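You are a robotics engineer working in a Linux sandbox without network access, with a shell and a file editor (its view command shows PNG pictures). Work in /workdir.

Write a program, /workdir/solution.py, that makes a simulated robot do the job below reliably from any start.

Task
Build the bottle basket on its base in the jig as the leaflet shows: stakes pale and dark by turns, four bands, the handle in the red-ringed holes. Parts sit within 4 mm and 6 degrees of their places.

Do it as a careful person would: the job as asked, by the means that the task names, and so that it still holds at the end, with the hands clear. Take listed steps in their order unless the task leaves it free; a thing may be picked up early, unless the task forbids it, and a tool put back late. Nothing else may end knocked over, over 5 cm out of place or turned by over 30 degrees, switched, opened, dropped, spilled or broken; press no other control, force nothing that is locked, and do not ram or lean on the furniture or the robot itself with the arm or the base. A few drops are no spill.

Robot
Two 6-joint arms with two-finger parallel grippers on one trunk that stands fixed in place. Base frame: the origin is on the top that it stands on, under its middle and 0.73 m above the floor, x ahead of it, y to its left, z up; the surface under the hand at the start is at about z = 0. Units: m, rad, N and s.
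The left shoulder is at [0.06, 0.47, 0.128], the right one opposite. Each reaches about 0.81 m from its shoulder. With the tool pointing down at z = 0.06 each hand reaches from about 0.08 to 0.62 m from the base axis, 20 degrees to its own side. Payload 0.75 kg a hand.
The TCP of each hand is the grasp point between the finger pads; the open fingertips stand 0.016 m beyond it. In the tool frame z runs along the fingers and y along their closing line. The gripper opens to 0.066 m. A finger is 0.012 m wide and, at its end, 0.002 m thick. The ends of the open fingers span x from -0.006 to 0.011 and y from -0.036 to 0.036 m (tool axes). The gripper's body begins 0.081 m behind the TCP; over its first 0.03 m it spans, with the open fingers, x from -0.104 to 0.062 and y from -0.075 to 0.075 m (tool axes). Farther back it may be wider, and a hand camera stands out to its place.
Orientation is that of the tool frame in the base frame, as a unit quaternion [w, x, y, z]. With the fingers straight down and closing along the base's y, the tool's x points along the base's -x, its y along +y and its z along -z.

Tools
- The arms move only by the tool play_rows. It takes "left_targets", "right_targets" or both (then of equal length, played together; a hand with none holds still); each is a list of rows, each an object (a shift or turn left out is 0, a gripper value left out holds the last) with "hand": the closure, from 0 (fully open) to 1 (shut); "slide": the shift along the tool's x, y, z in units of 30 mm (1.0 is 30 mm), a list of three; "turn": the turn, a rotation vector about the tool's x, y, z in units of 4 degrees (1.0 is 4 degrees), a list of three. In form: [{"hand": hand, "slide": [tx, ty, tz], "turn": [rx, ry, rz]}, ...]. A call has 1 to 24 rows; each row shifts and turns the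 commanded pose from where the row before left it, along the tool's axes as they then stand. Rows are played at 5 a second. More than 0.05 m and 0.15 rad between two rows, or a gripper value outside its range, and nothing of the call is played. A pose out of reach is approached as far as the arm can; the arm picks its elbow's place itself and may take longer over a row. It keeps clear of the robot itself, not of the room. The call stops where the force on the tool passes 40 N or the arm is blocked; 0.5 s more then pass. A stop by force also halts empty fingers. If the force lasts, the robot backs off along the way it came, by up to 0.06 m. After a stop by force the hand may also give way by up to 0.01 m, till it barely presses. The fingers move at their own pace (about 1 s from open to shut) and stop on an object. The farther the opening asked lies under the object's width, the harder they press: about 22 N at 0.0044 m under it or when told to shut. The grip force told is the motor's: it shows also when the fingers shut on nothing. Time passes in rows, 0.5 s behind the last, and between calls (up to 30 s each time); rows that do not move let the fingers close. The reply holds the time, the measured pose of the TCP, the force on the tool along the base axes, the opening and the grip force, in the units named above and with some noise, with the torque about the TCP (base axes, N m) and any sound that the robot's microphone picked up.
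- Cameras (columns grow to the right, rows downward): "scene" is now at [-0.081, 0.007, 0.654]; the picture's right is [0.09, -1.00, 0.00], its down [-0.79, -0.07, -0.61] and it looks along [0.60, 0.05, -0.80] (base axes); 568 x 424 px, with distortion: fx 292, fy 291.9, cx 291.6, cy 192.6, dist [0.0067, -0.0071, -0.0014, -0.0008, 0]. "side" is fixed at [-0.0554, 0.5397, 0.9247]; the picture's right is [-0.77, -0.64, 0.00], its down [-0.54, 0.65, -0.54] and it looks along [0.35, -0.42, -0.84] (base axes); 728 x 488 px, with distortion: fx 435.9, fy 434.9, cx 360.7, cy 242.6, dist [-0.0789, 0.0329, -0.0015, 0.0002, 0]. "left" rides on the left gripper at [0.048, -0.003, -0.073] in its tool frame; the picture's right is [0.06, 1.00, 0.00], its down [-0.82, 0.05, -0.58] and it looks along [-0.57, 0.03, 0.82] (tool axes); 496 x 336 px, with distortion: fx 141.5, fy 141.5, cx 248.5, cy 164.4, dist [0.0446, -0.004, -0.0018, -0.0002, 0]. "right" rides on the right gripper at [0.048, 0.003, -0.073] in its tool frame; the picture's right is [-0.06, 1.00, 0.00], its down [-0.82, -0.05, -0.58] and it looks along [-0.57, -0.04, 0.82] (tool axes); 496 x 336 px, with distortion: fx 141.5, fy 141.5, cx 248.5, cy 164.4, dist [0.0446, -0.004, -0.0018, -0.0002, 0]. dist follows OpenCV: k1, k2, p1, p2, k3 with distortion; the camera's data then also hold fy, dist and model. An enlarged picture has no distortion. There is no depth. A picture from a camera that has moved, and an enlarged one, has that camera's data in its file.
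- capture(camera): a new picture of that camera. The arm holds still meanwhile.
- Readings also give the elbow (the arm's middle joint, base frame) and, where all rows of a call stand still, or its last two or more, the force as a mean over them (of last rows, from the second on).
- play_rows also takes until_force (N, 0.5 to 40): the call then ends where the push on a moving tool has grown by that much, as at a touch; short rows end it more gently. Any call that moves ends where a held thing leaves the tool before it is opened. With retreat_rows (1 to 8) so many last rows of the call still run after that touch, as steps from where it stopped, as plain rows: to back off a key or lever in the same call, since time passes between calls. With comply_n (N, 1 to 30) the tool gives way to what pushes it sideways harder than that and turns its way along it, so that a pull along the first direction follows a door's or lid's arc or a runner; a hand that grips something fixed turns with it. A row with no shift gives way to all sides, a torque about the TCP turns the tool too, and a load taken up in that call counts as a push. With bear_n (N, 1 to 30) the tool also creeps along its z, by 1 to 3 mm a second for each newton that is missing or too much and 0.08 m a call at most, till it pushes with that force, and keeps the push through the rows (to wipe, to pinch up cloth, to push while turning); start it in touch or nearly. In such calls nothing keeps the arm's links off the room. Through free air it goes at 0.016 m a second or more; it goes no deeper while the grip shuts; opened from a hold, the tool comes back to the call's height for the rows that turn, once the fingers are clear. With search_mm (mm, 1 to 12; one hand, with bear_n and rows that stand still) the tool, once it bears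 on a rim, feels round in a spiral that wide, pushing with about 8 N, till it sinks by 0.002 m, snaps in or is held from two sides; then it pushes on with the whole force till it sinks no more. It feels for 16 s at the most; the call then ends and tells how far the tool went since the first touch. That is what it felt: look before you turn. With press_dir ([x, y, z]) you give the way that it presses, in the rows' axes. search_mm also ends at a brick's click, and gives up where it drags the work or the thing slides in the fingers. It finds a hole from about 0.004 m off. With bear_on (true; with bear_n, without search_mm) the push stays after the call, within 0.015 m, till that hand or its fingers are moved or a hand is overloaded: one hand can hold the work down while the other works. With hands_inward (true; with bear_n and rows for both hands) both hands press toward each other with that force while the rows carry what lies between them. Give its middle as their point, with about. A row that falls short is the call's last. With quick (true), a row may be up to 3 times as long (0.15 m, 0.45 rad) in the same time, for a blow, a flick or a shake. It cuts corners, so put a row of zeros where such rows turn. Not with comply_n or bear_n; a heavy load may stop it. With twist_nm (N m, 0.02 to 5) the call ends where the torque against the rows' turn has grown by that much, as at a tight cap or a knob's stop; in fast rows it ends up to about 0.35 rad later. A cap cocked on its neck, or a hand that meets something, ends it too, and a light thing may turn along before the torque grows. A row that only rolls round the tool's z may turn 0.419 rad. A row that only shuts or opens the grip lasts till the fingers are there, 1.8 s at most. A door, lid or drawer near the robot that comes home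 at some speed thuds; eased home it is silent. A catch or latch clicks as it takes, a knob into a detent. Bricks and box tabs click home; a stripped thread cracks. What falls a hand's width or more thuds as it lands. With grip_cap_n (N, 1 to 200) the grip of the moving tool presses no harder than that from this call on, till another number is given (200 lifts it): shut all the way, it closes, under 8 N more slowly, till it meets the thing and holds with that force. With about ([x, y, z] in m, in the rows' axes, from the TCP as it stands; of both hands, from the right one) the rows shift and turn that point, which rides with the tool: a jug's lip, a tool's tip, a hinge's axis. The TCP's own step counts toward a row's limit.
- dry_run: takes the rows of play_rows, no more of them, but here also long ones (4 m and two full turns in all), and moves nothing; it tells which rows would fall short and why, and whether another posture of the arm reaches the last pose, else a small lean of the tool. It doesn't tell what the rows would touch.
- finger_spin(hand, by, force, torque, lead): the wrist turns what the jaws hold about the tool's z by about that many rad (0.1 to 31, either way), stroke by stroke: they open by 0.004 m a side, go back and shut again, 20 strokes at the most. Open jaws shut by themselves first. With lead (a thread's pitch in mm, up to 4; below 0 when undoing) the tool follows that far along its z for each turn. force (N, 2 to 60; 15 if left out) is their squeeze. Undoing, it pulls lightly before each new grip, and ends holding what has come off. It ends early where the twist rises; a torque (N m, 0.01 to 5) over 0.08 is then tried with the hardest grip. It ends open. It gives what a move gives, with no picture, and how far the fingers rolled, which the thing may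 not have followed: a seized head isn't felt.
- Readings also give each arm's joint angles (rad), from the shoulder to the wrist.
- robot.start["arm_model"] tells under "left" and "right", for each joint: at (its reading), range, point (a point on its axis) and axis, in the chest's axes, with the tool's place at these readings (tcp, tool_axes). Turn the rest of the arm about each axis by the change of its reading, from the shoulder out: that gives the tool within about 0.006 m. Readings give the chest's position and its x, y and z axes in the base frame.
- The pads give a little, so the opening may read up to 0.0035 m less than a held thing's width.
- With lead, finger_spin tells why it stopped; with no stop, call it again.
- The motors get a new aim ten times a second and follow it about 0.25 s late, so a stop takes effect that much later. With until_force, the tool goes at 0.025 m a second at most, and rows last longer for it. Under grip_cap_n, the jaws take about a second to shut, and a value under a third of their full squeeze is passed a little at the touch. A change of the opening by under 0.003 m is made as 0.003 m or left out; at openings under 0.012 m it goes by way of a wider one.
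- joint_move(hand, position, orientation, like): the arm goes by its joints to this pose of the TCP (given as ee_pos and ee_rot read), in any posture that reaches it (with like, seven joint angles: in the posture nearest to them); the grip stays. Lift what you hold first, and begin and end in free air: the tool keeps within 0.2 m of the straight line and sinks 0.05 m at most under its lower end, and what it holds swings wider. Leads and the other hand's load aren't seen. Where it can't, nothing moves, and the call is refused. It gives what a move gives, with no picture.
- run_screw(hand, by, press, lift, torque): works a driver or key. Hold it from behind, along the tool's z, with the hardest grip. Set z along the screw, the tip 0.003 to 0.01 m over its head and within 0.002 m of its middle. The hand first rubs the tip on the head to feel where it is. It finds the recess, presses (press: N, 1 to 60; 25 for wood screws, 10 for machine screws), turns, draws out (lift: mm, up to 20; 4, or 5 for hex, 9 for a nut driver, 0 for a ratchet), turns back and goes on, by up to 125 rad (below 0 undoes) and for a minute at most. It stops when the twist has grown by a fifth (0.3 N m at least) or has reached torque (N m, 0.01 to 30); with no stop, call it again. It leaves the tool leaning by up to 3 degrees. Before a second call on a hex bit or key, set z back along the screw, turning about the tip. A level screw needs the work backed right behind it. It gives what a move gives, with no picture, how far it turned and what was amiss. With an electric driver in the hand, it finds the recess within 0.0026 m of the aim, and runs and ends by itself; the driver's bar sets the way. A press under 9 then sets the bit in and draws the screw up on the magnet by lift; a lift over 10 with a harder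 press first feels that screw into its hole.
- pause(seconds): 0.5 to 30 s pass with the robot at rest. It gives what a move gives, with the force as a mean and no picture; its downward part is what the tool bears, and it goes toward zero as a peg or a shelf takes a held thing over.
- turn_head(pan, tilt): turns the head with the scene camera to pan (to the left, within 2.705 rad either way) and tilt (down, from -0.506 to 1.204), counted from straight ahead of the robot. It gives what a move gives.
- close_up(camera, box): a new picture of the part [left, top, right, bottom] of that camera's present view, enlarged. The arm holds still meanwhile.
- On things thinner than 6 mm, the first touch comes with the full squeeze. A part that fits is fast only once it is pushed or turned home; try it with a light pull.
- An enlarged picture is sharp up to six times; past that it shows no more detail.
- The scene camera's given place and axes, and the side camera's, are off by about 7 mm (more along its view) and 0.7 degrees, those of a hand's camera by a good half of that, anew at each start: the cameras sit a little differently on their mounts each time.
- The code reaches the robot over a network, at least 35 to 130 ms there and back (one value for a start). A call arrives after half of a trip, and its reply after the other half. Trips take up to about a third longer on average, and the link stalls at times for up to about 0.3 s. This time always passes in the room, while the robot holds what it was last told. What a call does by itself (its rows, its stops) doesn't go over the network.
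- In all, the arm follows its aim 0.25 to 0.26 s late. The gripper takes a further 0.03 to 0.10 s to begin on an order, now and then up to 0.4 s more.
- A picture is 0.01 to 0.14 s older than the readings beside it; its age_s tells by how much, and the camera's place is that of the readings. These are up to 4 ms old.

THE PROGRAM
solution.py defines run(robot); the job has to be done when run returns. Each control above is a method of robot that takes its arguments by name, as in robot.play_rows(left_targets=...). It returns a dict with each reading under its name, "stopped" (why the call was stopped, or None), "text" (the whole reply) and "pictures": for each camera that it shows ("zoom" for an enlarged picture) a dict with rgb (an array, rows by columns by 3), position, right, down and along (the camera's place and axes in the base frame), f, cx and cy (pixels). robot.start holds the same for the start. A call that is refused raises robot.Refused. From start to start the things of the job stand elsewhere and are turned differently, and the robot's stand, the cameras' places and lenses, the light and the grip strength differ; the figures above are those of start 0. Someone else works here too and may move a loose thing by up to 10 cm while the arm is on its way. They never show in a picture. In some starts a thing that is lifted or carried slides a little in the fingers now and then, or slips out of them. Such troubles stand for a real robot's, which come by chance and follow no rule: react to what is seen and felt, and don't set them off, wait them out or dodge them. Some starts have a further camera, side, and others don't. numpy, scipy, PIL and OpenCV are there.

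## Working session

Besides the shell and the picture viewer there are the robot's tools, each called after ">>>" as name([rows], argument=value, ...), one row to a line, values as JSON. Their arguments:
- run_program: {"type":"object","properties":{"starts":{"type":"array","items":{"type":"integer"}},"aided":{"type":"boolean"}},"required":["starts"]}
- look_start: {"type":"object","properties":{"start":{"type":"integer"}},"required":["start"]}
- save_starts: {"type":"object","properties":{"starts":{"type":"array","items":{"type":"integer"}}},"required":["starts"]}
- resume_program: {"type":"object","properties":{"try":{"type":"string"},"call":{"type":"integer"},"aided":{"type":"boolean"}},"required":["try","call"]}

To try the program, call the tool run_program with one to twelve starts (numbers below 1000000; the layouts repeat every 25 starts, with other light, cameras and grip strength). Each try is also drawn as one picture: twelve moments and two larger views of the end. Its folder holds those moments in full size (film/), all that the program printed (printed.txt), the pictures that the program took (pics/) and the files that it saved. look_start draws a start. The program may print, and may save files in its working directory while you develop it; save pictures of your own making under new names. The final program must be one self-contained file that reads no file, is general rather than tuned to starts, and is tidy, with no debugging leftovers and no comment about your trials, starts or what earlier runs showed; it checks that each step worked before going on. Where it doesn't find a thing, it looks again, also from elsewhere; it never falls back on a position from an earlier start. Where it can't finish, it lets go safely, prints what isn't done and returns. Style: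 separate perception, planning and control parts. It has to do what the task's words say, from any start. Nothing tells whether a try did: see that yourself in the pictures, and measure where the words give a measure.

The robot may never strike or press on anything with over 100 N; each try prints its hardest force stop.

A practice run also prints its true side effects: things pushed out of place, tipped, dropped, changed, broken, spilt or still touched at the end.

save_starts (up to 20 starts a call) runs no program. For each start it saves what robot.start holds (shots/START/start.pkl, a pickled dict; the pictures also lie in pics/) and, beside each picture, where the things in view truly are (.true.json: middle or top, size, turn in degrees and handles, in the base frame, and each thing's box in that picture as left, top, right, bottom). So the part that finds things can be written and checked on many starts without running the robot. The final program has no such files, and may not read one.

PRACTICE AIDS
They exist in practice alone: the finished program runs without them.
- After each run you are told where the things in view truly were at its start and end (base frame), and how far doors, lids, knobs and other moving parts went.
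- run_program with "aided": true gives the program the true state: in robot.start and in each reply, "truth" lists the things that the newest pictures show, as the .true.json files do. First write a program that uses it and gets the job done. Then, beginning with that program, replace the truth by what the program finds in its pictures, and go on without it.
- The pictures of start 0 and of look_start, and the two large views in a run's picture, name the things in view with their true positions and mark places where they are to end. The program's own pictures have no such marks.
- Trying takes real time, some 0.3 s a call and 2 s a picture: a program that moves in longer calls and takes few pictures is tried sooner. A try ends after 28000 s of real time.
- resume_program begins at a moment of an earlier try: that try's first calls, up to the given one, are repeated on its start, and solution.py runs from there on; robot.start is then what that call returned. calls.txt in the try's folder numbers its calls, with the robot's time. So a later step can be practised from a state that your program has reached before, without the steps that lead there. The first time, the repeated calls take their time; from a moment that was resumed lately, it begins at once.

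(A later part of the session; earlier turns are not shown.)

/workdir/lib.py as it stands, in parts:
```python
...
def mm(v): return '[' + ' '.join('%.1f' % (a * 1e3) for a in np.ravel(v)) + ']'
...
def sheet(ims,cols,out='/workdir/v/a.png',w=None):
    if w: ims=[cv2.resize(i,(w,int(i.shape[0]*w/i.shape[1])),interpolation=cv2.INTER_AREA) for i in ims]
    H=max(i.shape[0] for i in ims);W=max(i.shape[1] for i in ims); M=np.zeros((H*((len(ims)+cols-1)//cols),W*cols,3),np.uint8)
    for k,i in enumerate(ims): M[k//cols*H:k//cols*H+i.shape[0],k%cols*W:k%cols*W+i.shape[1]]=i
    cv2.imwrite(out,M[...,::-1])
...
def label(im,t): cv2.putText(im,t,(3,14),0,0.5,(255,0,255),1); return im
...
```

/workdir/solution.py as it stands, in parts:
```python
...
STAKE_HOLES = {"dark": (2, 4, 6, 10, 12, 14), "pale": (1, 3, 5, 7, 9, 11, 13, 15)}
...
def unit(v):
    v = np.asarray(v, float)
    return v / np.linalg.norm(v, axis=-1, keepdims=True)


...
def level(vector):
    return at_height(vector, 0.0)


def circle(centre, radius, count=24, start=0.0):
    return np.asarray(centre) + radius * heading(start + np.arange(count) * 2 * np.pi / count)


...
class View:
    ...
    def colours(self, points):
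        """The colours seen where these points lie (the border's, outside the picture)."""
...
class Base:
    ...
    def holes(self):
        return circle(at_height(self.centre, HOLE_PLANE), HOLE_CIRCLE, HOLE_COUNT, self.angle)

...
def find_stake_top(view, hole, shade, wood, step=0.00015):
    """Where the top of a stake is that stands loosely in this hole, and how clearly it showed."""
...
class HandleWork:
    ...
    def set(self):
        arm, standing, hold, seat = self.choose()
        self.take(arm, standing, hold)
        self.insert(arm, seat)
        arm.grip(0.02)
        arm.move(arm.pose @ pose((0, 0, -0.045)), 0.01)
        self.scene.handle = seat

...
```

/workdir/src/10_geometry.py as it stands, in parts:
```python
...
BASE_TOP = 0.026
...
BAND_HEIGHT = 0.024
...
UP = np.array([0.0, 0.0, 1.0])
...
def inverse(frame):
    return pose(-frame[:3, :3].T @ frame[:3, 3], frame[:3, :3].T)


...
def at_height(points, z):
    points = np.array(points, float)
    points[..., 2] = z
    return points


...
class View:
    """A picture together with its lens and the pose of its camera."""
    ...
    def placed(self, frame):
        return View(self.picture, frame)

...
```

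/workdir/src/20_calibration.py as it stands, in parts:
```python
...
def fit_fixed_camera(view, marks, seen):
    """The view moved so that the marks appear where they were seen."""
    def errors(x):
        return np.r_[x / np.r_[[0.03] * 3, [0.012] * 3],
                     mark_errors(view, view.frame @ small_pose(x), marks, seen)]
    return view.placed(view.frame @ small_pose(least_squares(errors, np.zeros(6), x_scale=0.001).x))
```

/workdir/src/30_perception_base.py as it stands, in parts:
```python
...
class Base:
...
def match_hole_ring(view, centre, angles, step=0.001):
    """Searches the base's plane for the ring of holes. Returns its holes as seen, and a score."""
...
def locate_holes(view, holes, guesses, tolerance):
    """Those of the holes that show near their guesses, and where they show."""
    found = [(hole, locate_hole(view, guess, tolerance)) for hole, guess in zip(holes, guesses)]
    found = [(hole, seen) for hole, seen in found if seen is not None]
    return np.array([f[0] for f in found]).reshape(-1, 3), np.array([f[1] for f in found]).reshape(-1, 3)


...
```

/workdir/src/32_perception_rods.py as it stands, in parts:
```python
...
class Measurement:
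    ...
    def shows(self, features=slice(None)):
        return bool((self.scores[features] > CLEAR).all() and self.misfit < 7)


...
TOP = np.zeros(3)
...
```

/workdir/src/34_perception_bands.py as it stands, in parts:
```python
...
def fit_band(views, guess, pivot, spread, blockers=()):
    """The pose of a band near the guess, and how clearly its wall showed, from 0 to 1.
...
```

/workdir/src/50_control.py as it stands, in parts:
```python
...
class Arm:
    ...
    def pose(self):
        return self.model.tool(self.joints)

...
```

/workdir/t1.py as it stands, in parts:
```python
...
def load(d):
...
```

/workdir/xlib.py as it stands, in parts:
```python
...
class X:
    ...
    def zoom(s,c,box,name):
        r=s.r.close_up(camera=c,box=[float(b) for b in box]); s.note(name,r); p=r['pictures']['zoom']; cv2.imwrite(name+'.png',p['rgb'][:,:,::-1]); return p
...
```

View /workdir/v/over_049.png

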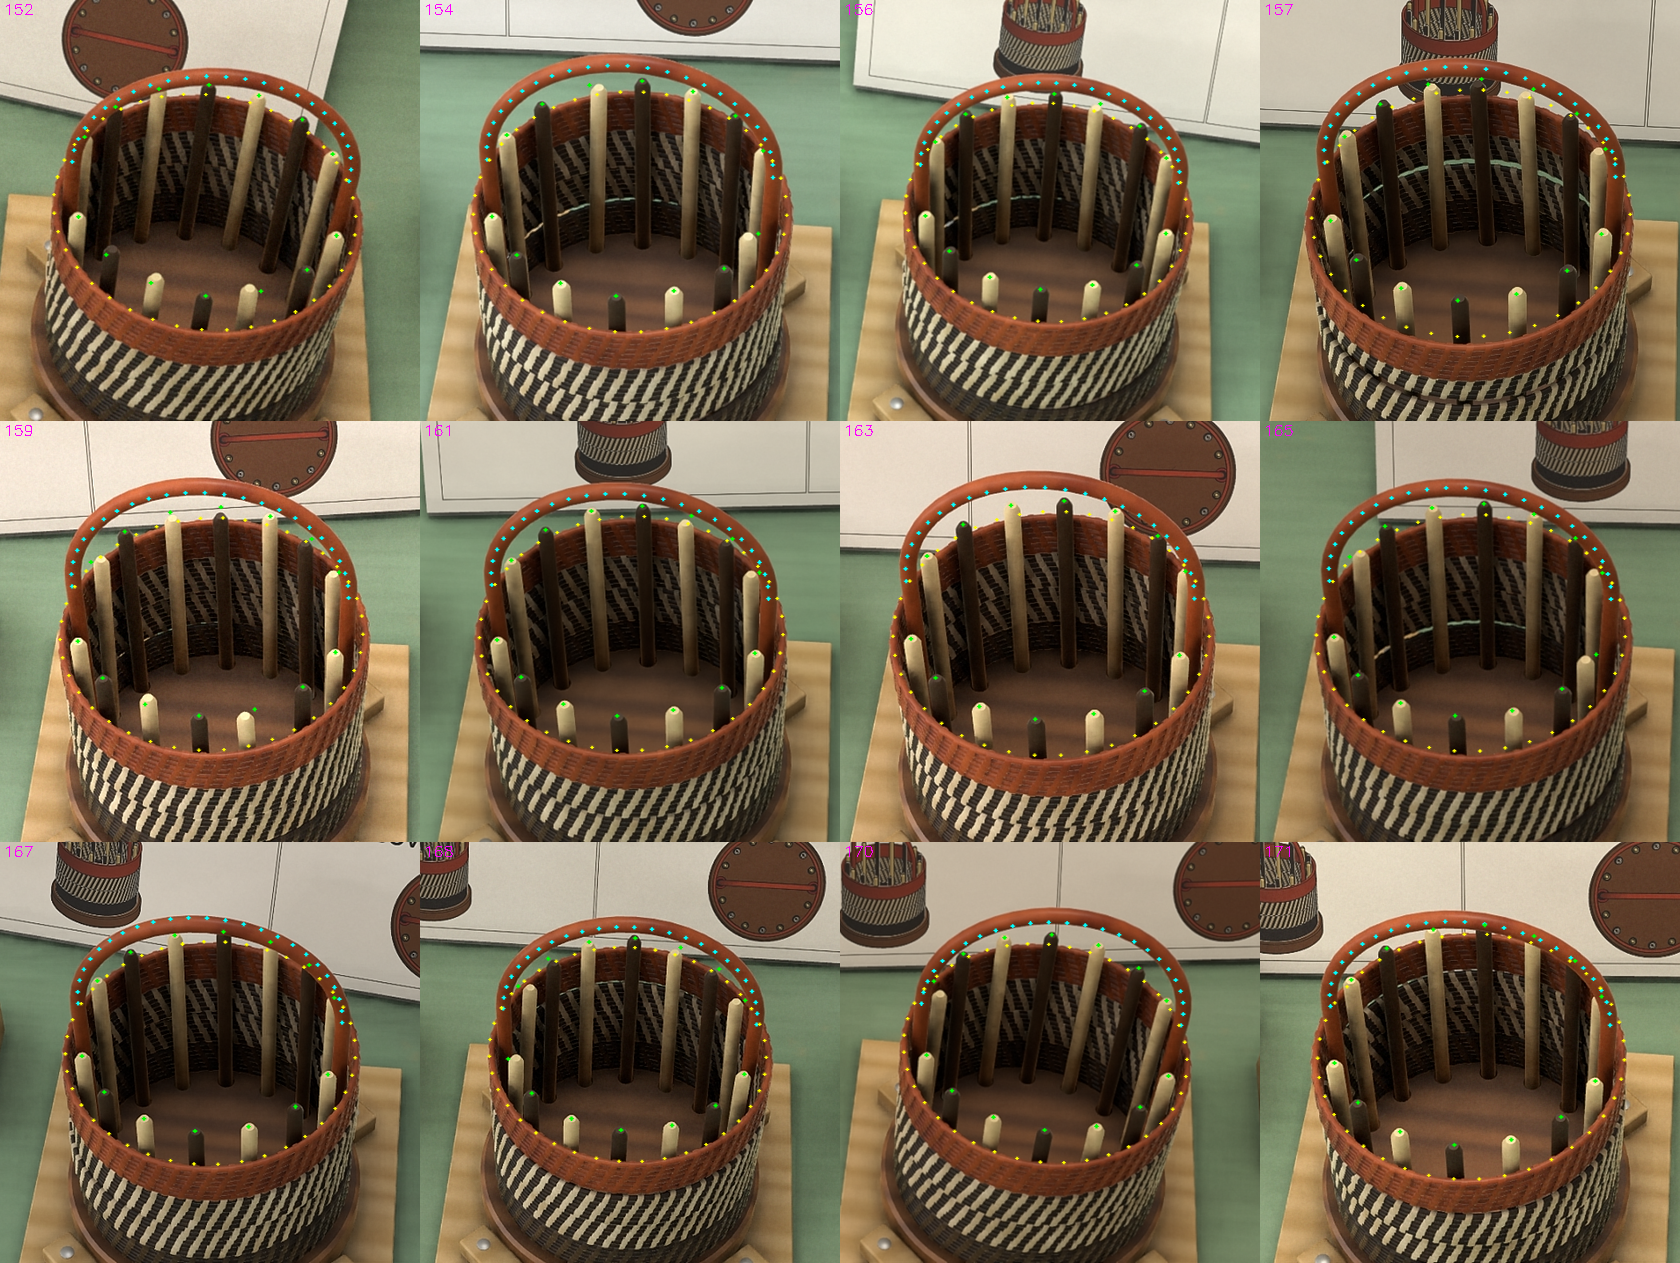

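```bash
cd /workdir && cat > q85.py <<'E'
import sys,os
from lib import *
def pic(f):
    p=json.load(open(f[:-4]+'.json')); p['rgb']=cv2.imread(f)[:,:,::-1].copy(); return View(p)
def levelled(d,c):
    fs=sorted(glob.glob(d+'/pics/*zoom.png'),key=lambda p:int(os.path.basename(p).split('_')[0]))
    base=Base(np.array([c[0]/1e3,c[1]/1e3,BASE_TOP]),np.pi/2); last=pic(fs[-1])
    for f in fs[:6]:
        v=pic(f)
        if np.abs(v.given-last.given).max()>0.003: continue
        ring,score=match_hole_ring(v,base.centre,[np.pi/2])
        marks,seen=locate_holes(v,base.holes,ring,0.005)
        if len(marks)>=12: corr=inverse(v.given)@fit_fixed_camera(v,marks,seen).frame; break
    out=[]
    for f in fs:
        v=pic(f)
        if np.abs(v.given-last.given).max()<0.003: out.append((int(os.path.basename(f).split('_')[0]),v.placed(v.given@corr)))
    return base,out
if __name__=='__main__':
    base,vs=levelled('runs/049_start157',(355,60))
    ims=[]
    for n,v in vs:
        if n<600 or not v.shows(base.centre[None]+0.06*UP).all(): continue
        r=[]
        for layer in range(4):
            top=pose(at_height(base.centre,BASE_TOP+layer*BAND_HEIGHT))
            b,sc=fit_band([v],top,TOP,(0.004,0.004,0.0003,0.003,0.003,0.001))
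            r.append('%s %.2f'%(mm((b[:3,3]-top[:3,3])[:2]),sc))
        print(n,int(v.focal[0]),' | '.join(r))
        ims.append(label(v.picture['rgb'].copy(),str(n)))
    sheet(ims[-30:],6,'/workdir/v/a157.png',w=284)
E
python3 q85.py
```

```text
618 1431 [-4.7 -9.6] 0.29 | [-3.9 -7.0] 0.27 | [1.3 -5.9] 0.24 | [-2.4 -6.9] 0.26
619 1431 [-4.2 -9.6] 0.30 | [-3.6 -6.8] 0.27 | [0.9 -6.0] 0.24 | [-2.3 -6.9] 0.25
662 1431 [-3.9 -9.6] 0.30 | [-3.9 -6.9] 0.27 | [-1.0 -6.6] 0.25 | [5.2 0.3] 0.24
677 1431 [-3.9 -9.8] 0.30 | [-3.9 -6.8] 0.28 | [-1.0 -6.6] 0.25 | [10.3 9.1] 0.25
700 1882 [-13.3 -2.6] 0.36 | [-7.8 -7.7] 0.28 | [-3.3 -6.9] 0.28 | [-1.5 -8.0] 0.34
704 1891 [-8.5 -11.0] 0.33 | [-7.9 -8.3] 0.29 | [-3.2 -3.9] 0.28 | [-2.2 -6.4] 0.33
716 1915 [-2.8 -9.9] 0.31 | [-2.4 -6.4] 0.31 | [18.7 -0.8] 0.36 | [12.5 1.5] 0.47
722 1431 [-1.0 -1.5] 0.57 | [-18.3 -2.8] 0.43 | [-8.9 -10.7] 0.27 | [-6.2 11.9] 0.26
723 1431 [-0.9 -1.5] 0.57 | [-18.9 -1.5] 0.45 | [-11.6 -10.4] 0.27 | [-4.7 9.6] 0.25
739 1431 [-0.9 -1.7] 0.58 | [-0.5 -3.5] 0.38 | [-7.5 -10.6] 0.28 | [-4.4 8.7] 0.25
756 1431 [-0.7 -1.5] 0.58 | [-19.0 -1.4] 0.45 | [-8.0 -11.0] 0.27 | [-5.6 12.7] 0.26
778 1894 [-3.3 -2.0] 0.49 | [-0.4 -3.1] 0.39 | [-3.6 -7.0] 0.33 | [11.3 11.8] 0.32
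782 1889 [-0.8 -1.4] 0.57 | [-9.0 -2.7] 0.38 | [-4.9 -9.4] 0.33 | [-2.5 -6.7] 0.35
794 1913 [-0.6 -1.5] 0.59 | [0.3 -1.6] 0.43 | [17.2 1.2] 0.40 | [7.3 0.8] 0.38
800 1431 [13.7 -0.2] 0.51 | [-1.4 0.9] 0.62 | [-1.3 -1.0] 0.40 | [-5.4 9.1] 0.27
801 1431 [13.6 -0.1] 0.50 | [-1.4 0.9] 0.62 | [-1.5 -0.9] 0.40 | [-5.2 9.1] 0.27
822 1861 [19.5 2.8] 0.54 | [-1.3 0.8] 0.59 | [-3.1 -6.9] 0.41 | [-2.3 -5.1] 0.39
839 1910 [3.9 0.9] 0.53 | [-1.3 0.8] 0.64 | [-0.3 -1.1] 0.45 | [16.5 -0.9] 0.42
845 1431 [13.9 -0.3] 0.53 | [-1.8 0.6] 0.62 | [-0.1 -1.8] 0.60 | [-17.8 -0.1] 0.45
846 1431 [12.9 0.9] 0.53 | [-1.8 0.6] 0.61 | [-0.1 -1.8] 0.60 | [-17.8 -0.1] 0.45
866 1889 [-0.1 -1.6] 0.48 | [-1.5 0.6] 0.55 | [-0.5 -2.0] 0.57 | [-1.5 -1.4] 0.39
870 1882 [-0.1 -1.3] 0.49 | [-1.5 0.4] 0.58 | [-0.6 -2.1] 0.59 | [-3.5 -2.1] 0.41
874 1880 [10.3 -0.1] 0.48 | [-1.2 0.7] 0.54 | [-0.2 -2.1] 0.59 | [-2.9 1.9] 0.42
878 1873 [0.2 -1.9] 0.47 | [-1.4 0.5] 0.57 | [-0.3 -2.0] 0.58 | [-1.1 -1.5] 0.39
890 1903 [0.3 -1.5] 0.53 | [-1.6 0.6] 0.58 | [-0.1 -1.8] 0.59 | [-3.0 0.9] 0.48
895 1845 [0.2 -1.5] 0.48 | [-1.3 0.5] 0.57 | [-0.1 -1.8] 0.59 | [1.5 -1.2] 0.40
899 1861 [0.3 -1.7] 0.48 | [-1.2 0.7] 0.55 | [-0.1 -1.9] 0.59 | [-0.9 -1.3] 0.41
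903 1866 [2.8 -5.4] 0.48 | [-1.5 0.6] 0.54 | [-0.4 -1.8] 0.58 | [-4.2 0.5] 0.42
916 1918 [18.8 2.9] 0.52 | [-1.6 0.7] 0.60 | [-0.3 -1.5] 0.57 | [0.1 0.6] 0.54
921 1431 [13.1 1.8] 0.52 | [-1.6 1.0] 0.63 | [-5.2 -0.6] 0.51 | [-2.1 0.7] 0.65
934 1431 [12.9 1.9] 0.52 | [-1.5 0.9] 0.63 | [-4.0 -0.4] 0.53 | [-1.1 -0.1] 0.65
935 1431 [12.7 2.4] 0.53 | [-1.4 0.7] 0.64 | [-4.0 -0.4] 0.52 | [-1.1 -0.1] 0.65
981 1431 [13.8 0.7] 0.54 | [-0.8 0.6] 0.63 | [12.5 3.8] 0.53 | [-3.1 1.5] 0.64
998 1431 [13.9 0.7] 0.54 | [-0.9 0.6] 0.63 | [-4.2 -0.8] 0.49 | [-3.1 1.5] 0.65
1033 1306 [0.6 -1.9] 0.52 | [-0.7 0.4] 0.57 | [3.6 -1.1] 0.52 | [-2.9 0.8] 0.59
1048 1384 [0.8 -2.1] 0.53 | [-0.6 0.6] 0.60 | [0.7 0.6] 0.54 | [-2.9 0.2] 0.62
1056 1448 [0.7 -1.6] 0.51 | [-0.7 0.6] 0.60 | [1.0 -0.0] 0.51 | [-3.4 0.1] 0.62
1064 1510 [6.4 5.1] 0.50 | [-1.2 2.1] 0.63 | [12.1 5.3] 0.52 | [-3.7 2.6] 0.61
1077 1585 [13.6 1.6] 0.52 | [-1.2 1.4] 0.59 | [0.6 1.9] 0.51 | [-3.7 0.5] 0.58
1083 1701 [0.4 -0.2] 0.51 | [-1.3 1.5] 0.63 | [3.4 1.0] 0.53 | [-3.6 0.4] 0.66
1102 1701 [0.3 -0.4] 0.51 | [-1.3 1.5] 0.64 | [3.3 1.1] 0.54 | [-3.5 0.5] 0.64
1125 1701 [0.4 -0.3] 0.52 | [-1.3 1.5] 0.63 | [0.9 0.5] 0.51 | [-3.6 0.4] 0.63
1138 1701 [13.6 1.6] 0.52 | [-1.3 1.5] 0.63 | [0.9 0.5] 0.51 | [-3.7 0.5] 0.66
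```

View /workdir/v/a157.png

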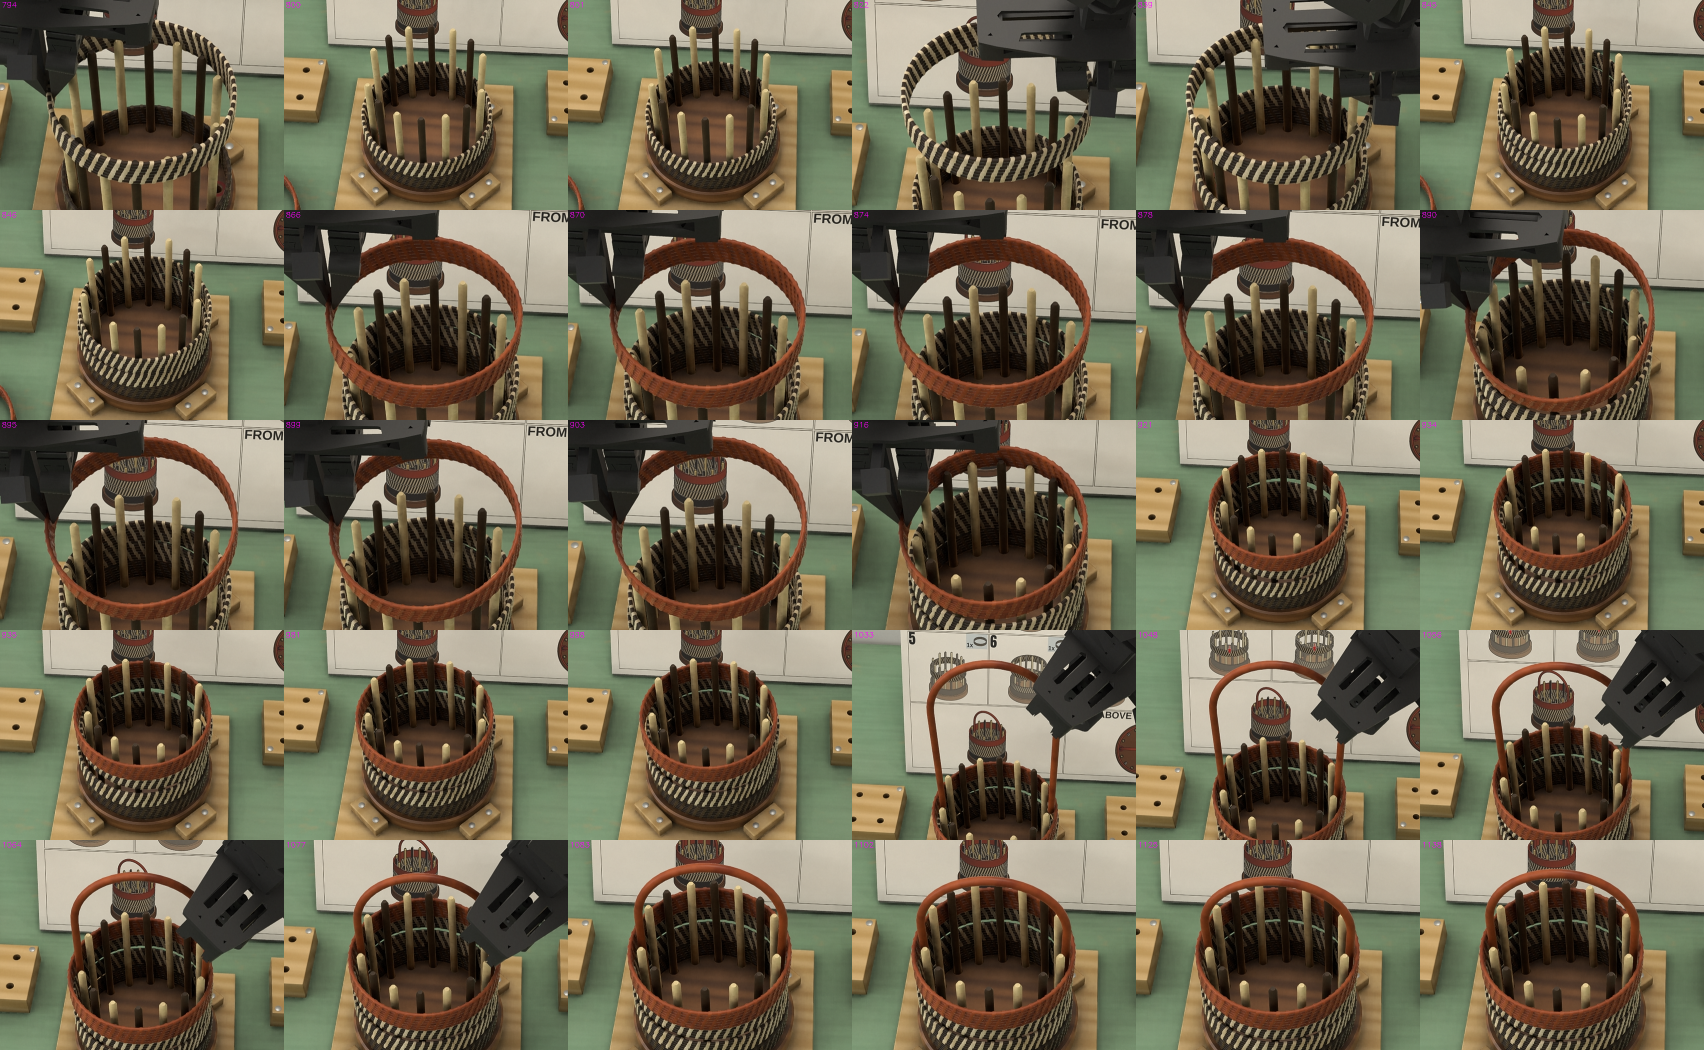

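```bash
cd /workdir && cat > q86.py <<'E'
from q85 import *
def tops(base,view):
    wood=np.median(view.colours(circle(base.centre+(0.015,0,0),0.02)[None])[0],axis=0); o={}
    for shade,idx in STAKE_HOLES.items():
        for k in idx:
            t,sc=find_stake_top(view,base.holes[k],shade,wood); e=unit(level(base.holes[k]-base.centre)); d=level(t-base.holes[k])
            o[k]=(1e3*d@e,1e3*(e[0]*d[1]-e[1]*d[0]),sc)
    return o
def show(o): return ' '.join('%d:(%.1f %.1f%s)'%(k,*o[k][:2],'' if o[k][2]>0.68 else '?') for k in sorted(o) if np.hypot(*o[k][:2])>2 or o[k][2]<0.68)
if __name__=='__main__':
    base,vs=levelled('runs/049_start157',(355,60)); ims=[]
    for n,v in vs:
        if n in (845,846,921,934,935,981,998,1083,1138):
            print(n,show(tops(base,v)))
        if n in (846,916,921,935,981,1138): ims.append(label(v.picture['rgb'].copy(),str(n)))
    sheet(ims,3,'/workdir/v/a157.png')
    base,vs=levelled('runs/049_start170',(355,-40))
    for n,v in vs[-16:]:
        print(170,n,int(v.focal[0]),show(tops(base,v)))
E
python3 q86.py; sed -n '/def stand_upright/,/^class BandWork/p' solution.py; sed -n '/def nudge/,/^class /p' solution.py | head -40; sed -n '/^def plan_top_hold/,/^def /p' solution.py;  sed -n '/^def plan_nudge/,/^def /p' solution.py; sed -n '/^class Job/,$p' solution.py
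```

```text
845 
846 
921 1:(-4.7 -1.9) 2:(-6.4 -3.0) 3:(-6.3 -2.0) 4:(-3.9 -1.5) 10:(-4.2 -0.0) 11:(-4.8 -1.0) 12:(-3.3 0.3) 13:(-2.4 -0.3)
934 1:(-4.7 -1.9) 2:(-6.4 -3.0) 3:(-6.3 -2.0) 4:(-4.2 -1.5) 10:(-4.2 0.4) 11:(-4.8 -1.0) 12:(-3.3 0.3) 13:(-2.4 -0.3)
935 1:(-4.7 -1.9) 2:(-6.4 -3.0) 3:(-6.3 -2.0) 4:(-4.2 -1.5) 10:(-4.2 0.4) 11:(-4.8 -1.0) 12:(-3.0 -0.0) 13:(-2.4 -0.3)
981 3:(-2.3 -0.6) 4:(-5.1 -1.8) 9:(-3.0 -0.1) 10:(-3.0 0.4) 11:(-4.1 1.2) 13:(-2.0 -0.1)
998 3:(-2.2 -0.9) 9:(-2.8 0.2) 10:(-3.0 0.4) 11:(-3.8 1.3) 12:(-2.1 0.6) 13:(-2.0 -0.1)
1083 9:(-2.8 0.2) 10:(-3.4 -0.0) 11:(-4.1 1.2) 12:(-1.5 1.5) 13:(-1.5 -1.3)
1138 9:(-3.3 -0.2) 10:(-3.2 0.6) 11:(-4.5 1.4) 12:(-1.5 1.5)
170 907 1407 15:(-3.0 3.3)
170 921 1407 15:(-2.9 3.0)
170 922 1407 15:(-2.7 3.4)
170 938 1245 1:(0.9 2.2?) 2:(0.0 -0.0?) 3:(0.0 -0.0?) 4:(0.0 -0.0?) 5:(0.0 0.0?) 6:(0.0 0.0?) 7:(-1.0 3.2?) 9:(1.8 8.3?) 10:(-2.3 -3.6?) 11:(1.4 0.6?) 12:(5.1 -0.6?) 13:(-2.9 1.5?) 14:(-4.0 1.9?) 15:(0.2 0.4?)
170 942 1216 1:(0.2 -4.3?) 2:(0.0 -0.0?) 3:(0.0 -0.0?) 4:(0.0 -0.0?) 5:(0.0 0.0?) 6:(0.0 0.0?) 7:(0.0 0.0?) 9:(2.2 6.9?) 10:(-1.7 -3.4?) 11:(-0.7 0.0?) 12:(6.3 0.9?) 13:(1.3 0.8?) 14:(-2.8 3.6?) 15:(-0.4 0.2?)
170 947 1179 2:(-1.5 -2.8) 3:(-1.6 1.6?) 4:(0.3 -4.8?) 5:(-1.1 -0.2?) 6:(-5.1 -4.2?) 10:(-5.1 -7.2?) 12:(-1.2 -0.3?) 14:(-1.1 0.6?) 15:(-2.6 3.1)
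170 968 1260 15:(-2.9 3.0)
170 976 1334 15:(-4.1 3.5)
170 989 1402 15:(-3.5 3.1)
170 997 1467 15:(-3.4 3.5)
170 1015 1478 9:(-6.7 -3.7?) 15:(-5.3 4.3)
170 1022 1478 15:(-5.5 4.6)
170 1035 1478 15:(-5.6 4.2)
170 1058 1478 15:(-5.6 4.2)
170 1092 1478 11:(-4.7 -1.3) 12:(-7.5 0.6) 13:(-8.0 3.3) 14:(-3.8 2.5?) 15:(-6.0 4.3)
170 1115 1478 15:(-5.5 4.6)
    def stand_upright(self, index, tops):
        """Takes a stake by its top and brings that over its hole."""
        scene, top = self.scene, tops.pop(index)
        others = [pillar(tops.get(k, scene.base.holes[k]), STAKE_RADIUS, STAKE_TOP) for k in scene.stakes - {index}]
        plans = [(*plan, arm) for arm in self.shop.arms if (plan := plan_top_hold(arm.reach, top, others))]
        if not plans:
            return
        _, hold, frame, arm = max(plans, key=lambda plan: plan[0])
        load = Load("stake", self.OUTLINE, 2 * STAKE_RADIUS, frame, BASE_TOP - HOLE_FLOOR)
        arm.grip(0.016)
        self.shop.travel(arm, shifted(frame @ hold, 0.03 * UP))
        if arm.pinch(load, hold):
            load.origin = pose(at_height(scene.base.holes[index], STAKE_TOP), frame[:3, :3])
            for _ in range(3):
                arm.move(arm.placing(shifted(load.origin, 0.002 * UP)), 0.003)
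                if np.linalg.norm(level(arm.carried[:3, 3] - load.origin[:3, 3])) < 0.0012:
                    break
            arm.grip(0.016)
            arm.rise(0.03, 0.01)


class BandWork:
    def nudge(self, point, direction):
        """Pushes whatever stands out beyond a point back to it, with the pad of one finger."""
        for arm in self.arms_near(point):
            tool = plan_nudge(arm.reach, point, direction, self.scene.stake_pillars())
            if tool is None:
                continue
            lift = STAKE_TOP + 0.025 - point[2]
            arm.grip(FULL_OPENING)
            self.travel(arm, shifted(tool, lift * UP))
            arm.descend(tool, np.linspace(lift, 0, 7)[1:])
            pad = apply(arm.pose, (0, 0, FINGER_END - 0.003))
            arm.grip(2 * (pad - point) @ direction)
            arm.grip(FULL_OPENING)
            arm.rise(lift, 0.012)
            return


class StakeWork:
def plan_top_hold(reach, top, pillars):
    """A score, a shallow hold on a stake that stands among others, and the stake's frame; or None."""
    plans = []
    for lean in np.radians([0, 10, 20, 30, 40]):
        hold = rod_hold(lean, 0.0)
        stance = stake_stance(reach, top, hold, 0.016, pillars, 0.03)
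        if stance:
            plans.append((stance[0] - 0.004 * lean, hold, stance[1]))
    return max(plans, key=lambda plan: plan[0], default=None)


def carrying_pose(reach, frame, held, height):
def plan_nudge(reach, point, direction, pillars):
    """A pose of the open hand from which one closing finger sweeps up to a point; or None."""
    for lean, sign in itertools.product(np.radians([0, 8, 16, 24, 32]), (1, -1)):
        azimuth = bearing(direction) + sign * np.pi / 2
        axes = leaning(azimuth, lean)
        tool = pose(point + 0.021 * direction - (FINGER_END - 0.003) * axes[:, 2], axes)
        if np.cos(azimuth - reach.facing(point)) > -0.2 \
                and clearance(apply(tool, gripper_surface(FULL_OPENING)), pillars) > 0.004 \
                and reach.reaches(tool, (0, STAKE_TOP + 0.025 - point[2])):
            return tool
    return None


def plan_handle(reach, scene, standing):
class Job:
    """The leaflet's steps, in their order."""

    def __init__(self, robot):
        self.shop = shop = Workshop(robot)
        stakes = StakeWork(shop)
        bands, handle = BandWork(shop, stakes), HandleWork(shop)
        self.steps = [("finding the parts", shop.survey)]
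        self.steps += [(f"checking the {arm.side} arm", partial(shop.calibrate, arm)) for arm in shop.arms]
        self.steps += [(f"{shade} stakes", partial(stakes.set_all, shade)) for shade in STAKE_HOLES]
        self.steps += [(f"{colour} band", partial(shop.persist, 3, bands.set_next)) for colour in BAND_ORDER]
        self.steps += [("checking the stakes", partial(shop.persist, 3, stakes.straighten)),
                       ("handle", partial(shop.persist, 3, handle.set)),
                       ("checking the handle", partial(shop.persist, 2, handle.straighten))]

    def build(self):
        while self.steps:
            self.steps[0][1]()
            self.steps.pop(0)


def run(robot):
    job = Job(robot)
    try:
        job.build()
        print("The basket is built.")
    except Trouble as trouble:
        job.shop.give_up()
        print(f"Stopped because {trouble}. Not done: {', '.join(name for name, _ in job.steps)}.")
```

View /workdir/v/a157.png

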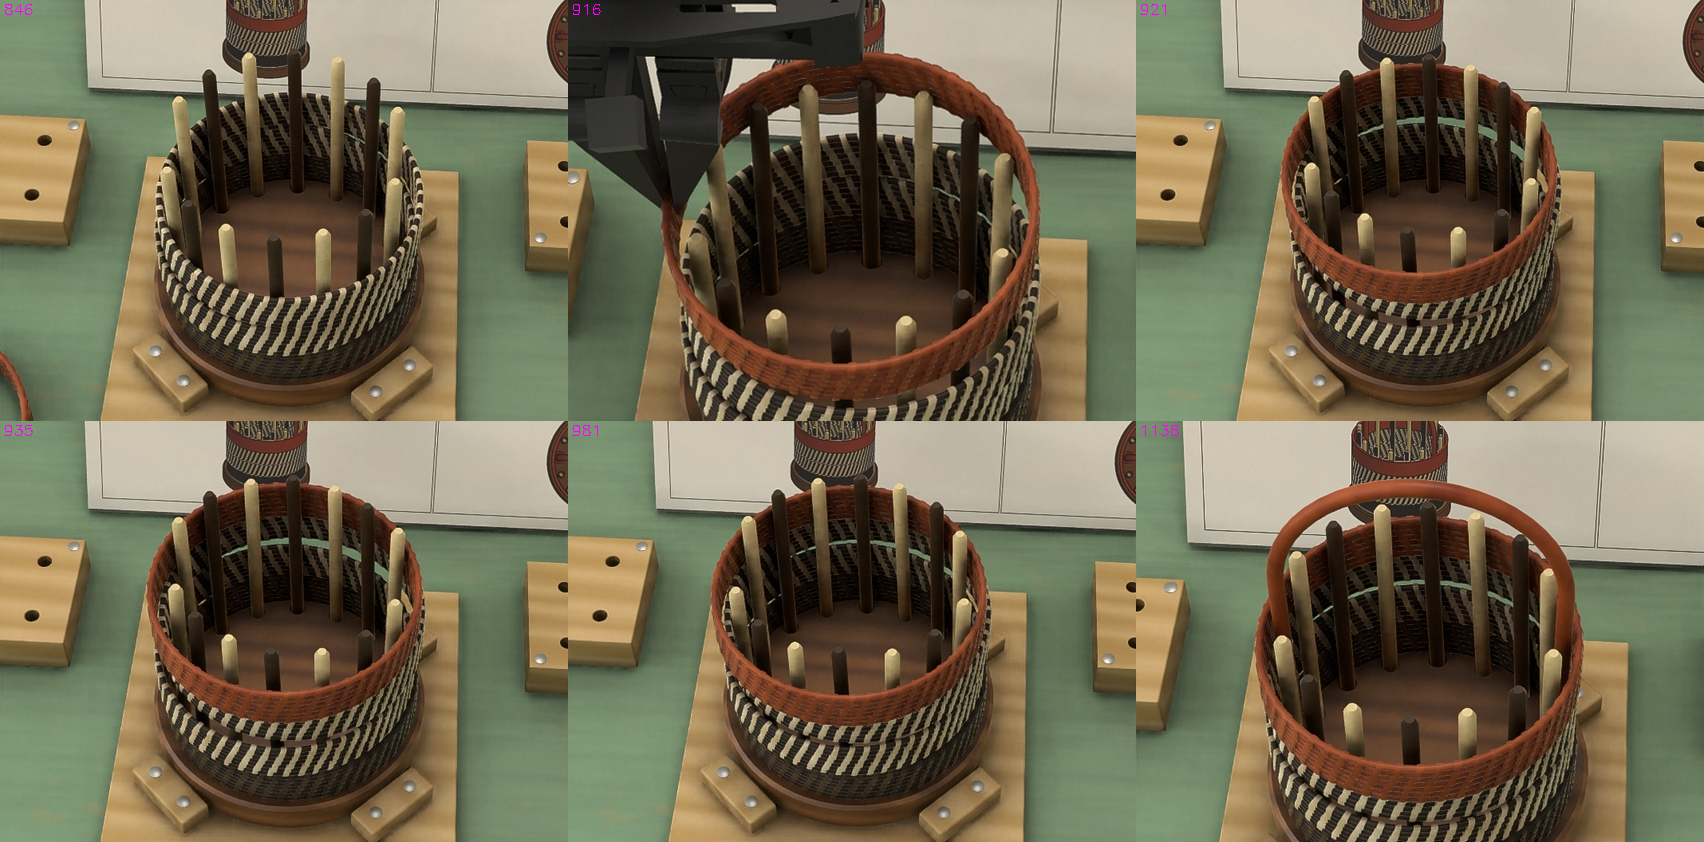

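```bash
cd /workdir && ls -d runs/04* | cut -c6-8 | uniq -c | tr '\n' ' '; for n in 036 037 038 040 041 042 043 044 046 047; do ls runs/${n}_*/rec.pkl >/dev/null 2>&1 && echo -n "$n "; done; echo; cat > q87.py <<'E'
import pickle,glob,sys,numpy as np,cv2
allv=[]
for d in sorted(glob.glob('runs/0[34]*')):
    try: start,log=pickle.load(open(d+'/rec.pkl','rb'))
    except Exception: continue
    if 'truth' not in start: continue
    dk=[t['centre'] for t in start['truth'] if 'dark' in t['name']]
    if len(dk)!=6 or max(p[2] for p in dk)>0.0705: continue
    first=np.array(dk).mean(0)
    c=np.array([0.355,0.06])+0.05*np.round((first[:2]-(0.065,-0.185)-(0.355,0.06))/0.05)
    T=[r['truth'] for n,a,r in log if sum('stake' in t['name'] and abs(t['centre'][2]-0.073)<0.0012 for t in r.get('truth',[]))>=14]
    seen=set()
    for tr in T:
        P=np.array([t['centre'][:2] for t in tr if 'stake' in t['name']])-c
        k=np.round((np.arctan2(P[:,1],P[:,0])-np.pi/2)/(np.pi/8)).astype(int)%16; a=np.pi/2+k*np.pi/8; e=np.c_[np.cos(a),np.sin(a)]
        V=P-0.058*e; V-=np.median(V,axis=0)
        for kk,ee,v,t in zip(k,e,V,[t for t in tr if 'stake' in t['name']]):
            key=(kk,*np.round(v*1e3))
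            if key not in seen: seen.add(key); allv.append((1e3*v@ee,1e3*(v[1]*ee[0]-v[0]*ee[1]),t['tilt'],1e3*v[0],1e3*v[1]))
A=np.array(allv); print(len(A)); r=np.hypot(A[:,0],A[:,1])
print(np.histogram(r,np.arange(0,6.1,0.5))[0]); print(np.unique(A[:,2],return_counts=True))
im=np.full((400,800,3),255,np.uint8)
for o,(i,j) in ((200,(0,1)),(600,(3,4))):
    cv2.circle(im,(o,200),160,(0,0,255),1); cv2.circle(im,(o,200),120,(200,200,200),1)
    for v in A: cv2.circle(im,(int(o+40*v[i]+np.random.randn()*3),int(200-40*v[j]+np.random.randn()*3)),1,(0,0,0),-1)
cv2.imwrite('v/a.png',im)
E
python3 q87.py; sed -n '/^def rod_hold/,/^def /p;/^def stake_stance/,/^def /p;/^def pillar/,/^def /p;/^def clearance/,/^def /p' solution.py; sed -n '/^class Scene/,/^class /p' solution.py; sed -n '/^class StakeWork/,/def set_all/p' solution.py
```

```text
      4 041       4 042       4 043       8 044      12 045       1 046       4 047      12 048      12 049 036 037 038 041 042 043 044 046 047 
1994
[630 596 210 236 164 115  28  12   2   0   1   0]
(array([0., 1., 2., 3., 4.]), array([1175,  243,  401,  157,   18]))
def pillar(centre, radius, top):
    """An obstacle: an upright cylinder that stands on the table."""
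    return (centre[0], centre[1], radius, top)


def clearance(points, pillars):
def clearance(points, pillars):
    """The least gap between points and pillars."""
    pillars = np.reshape(pillars, (-1, 4))
    aside = np.linalg.norm(points[:, None, :2] - pillars[:, :2], axis=-1) - pillars[:, 2]
    return float(np.maximum(aside, points[:, 2:] - pillars[:, 3]).min(initial=1.0))


def sight_gap(eye, target, pillars):
def rod_hold(lean, height, azimuth=0.0):
    """The tool's pose, in a part's frame, when it pinches the part's upright rod at a height."""
    axes = leaning(azimuth, lean)
    return pose(height * UP - 0.006 * axes[:, 2], axes)


def stake_stance(reach, top, hold, opening, pillars, lift, sighted=False, spare=True):
def stake_stance(reach, top, hold, opening, pillars, lift, sighted=False, spare=True):
    """The best way to turn the frame of a stake with its top here, and a score; or None."""
    best = None
    for swivel in SWIVELS:
        frame = pose(top, turn((reach.facing(top) + swivel) * UP))
        tool = frame @ hold
        gap = clearance(apply(tool, gripper_surface(opening)), pillars)
        sight = sight_gap(apply(tool, reach.model.seat()[:3, 3]), top, pillars) if sighted else 0.0
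        score = 2 * min(gap, 0.006) + 0.5 * min(sight, 0.008) - 0.003 * abs(swivel)
        if (best is None or score > best[0]) and reach.reaches(tool, (0, lift), spare):
            best = (score, frame)
    return best


def stance_at_hole(reach, hole, hold, pillars, spare=True):
class Scene:
    """What is known of the things on the table."""

    def __init__(self, shoulders):
        self.shoulders = shoulders
        self.table = None           # its least and greatest coordinates
        self.base = None
        self.racks = {}             # by shade: the places of the holes
        self.racked = {}            # by shade: which of them still hold a stake
        self.block = None           # the places of the handle's feet in its block
        self.handle = None          # its frame, unless a hand holds it
        self.stakes = set()         # the holes of the base that are filled
        self.loose_bands = []       # colour and middle of each band on the table
        self.layers = 0             # how many bands are on the basket

    def stake_pillars(self):
        return [pillar(self.base.holes[index], STAKE_RADIUS, STAKE_TOP) for index in self.stakes]

    def pillars(self):
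        found = [pillar((0, 0), 0.052, 0.07), pillar((-0.01, 0), 0.04, 1.0)]        # the head's post
        for shoulder in self.shoulders:
            found += [pillar(shoulder, 0.118, 0.03), pillar(shoulder, 0.075, 0.2)]
        if self.base is None:
            return found
        found += [pillar(self.base.centre, JIG_RADIUS, BASE_TOP), *self.stake_pillars(),
                  pillar(self.base.centre, BAND_OUTSIDE, BASE_TOP + self.layers * BAND_HEIGHT)]
        for shade, places in self.racks.items():
            found += [pillar(place, 0.022, RACK_TOP) for place in places]
            found += [pillar(places[k], STAKE_RADIUS, RACK_FLOOR + STAKE_LENGTH) for k in self.racked[shade]]
        if self.block is not None:
            found += [pillar(place, 0.024, BLOCK_TOP) for place in np.linspace(*self.block, 5)]
        if self.handle is not None:
            found += [pillar(p, 0.006, p[2] + 0.008) for p in apply(self.handle, arch(0, 180, 15))]
        return found + [pillar(middle, BAND_OUTSIDE, BAND_HEIGHT) for _, middle in self.loose_bands]


class Reach:
class StakeWork:
    """Takes stakes from their racks and stands them in the base."""

    OUTLINE = shaft(0.0, STAKE_LENGTH)[::3]
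    PIVOT = -0.022 * UP         # a stake that is pressed turns about the fingertips
    MEASURING_HEIGHTS = (0.05, 0.075, 0.045, 0.062, 0.055, 0.069, 0.08)     # of the tip
    SEEN = 0.68                 # the least score of a top that is believed
    ASKEW = 0.005               # how far a top may stand off its place

    def __init__(self, shop):
        self.shop, self.scene = shop, shop.scene
        self.attempts = Counter()       # by shade and place in the rack

    def set_all(self, shade):
```

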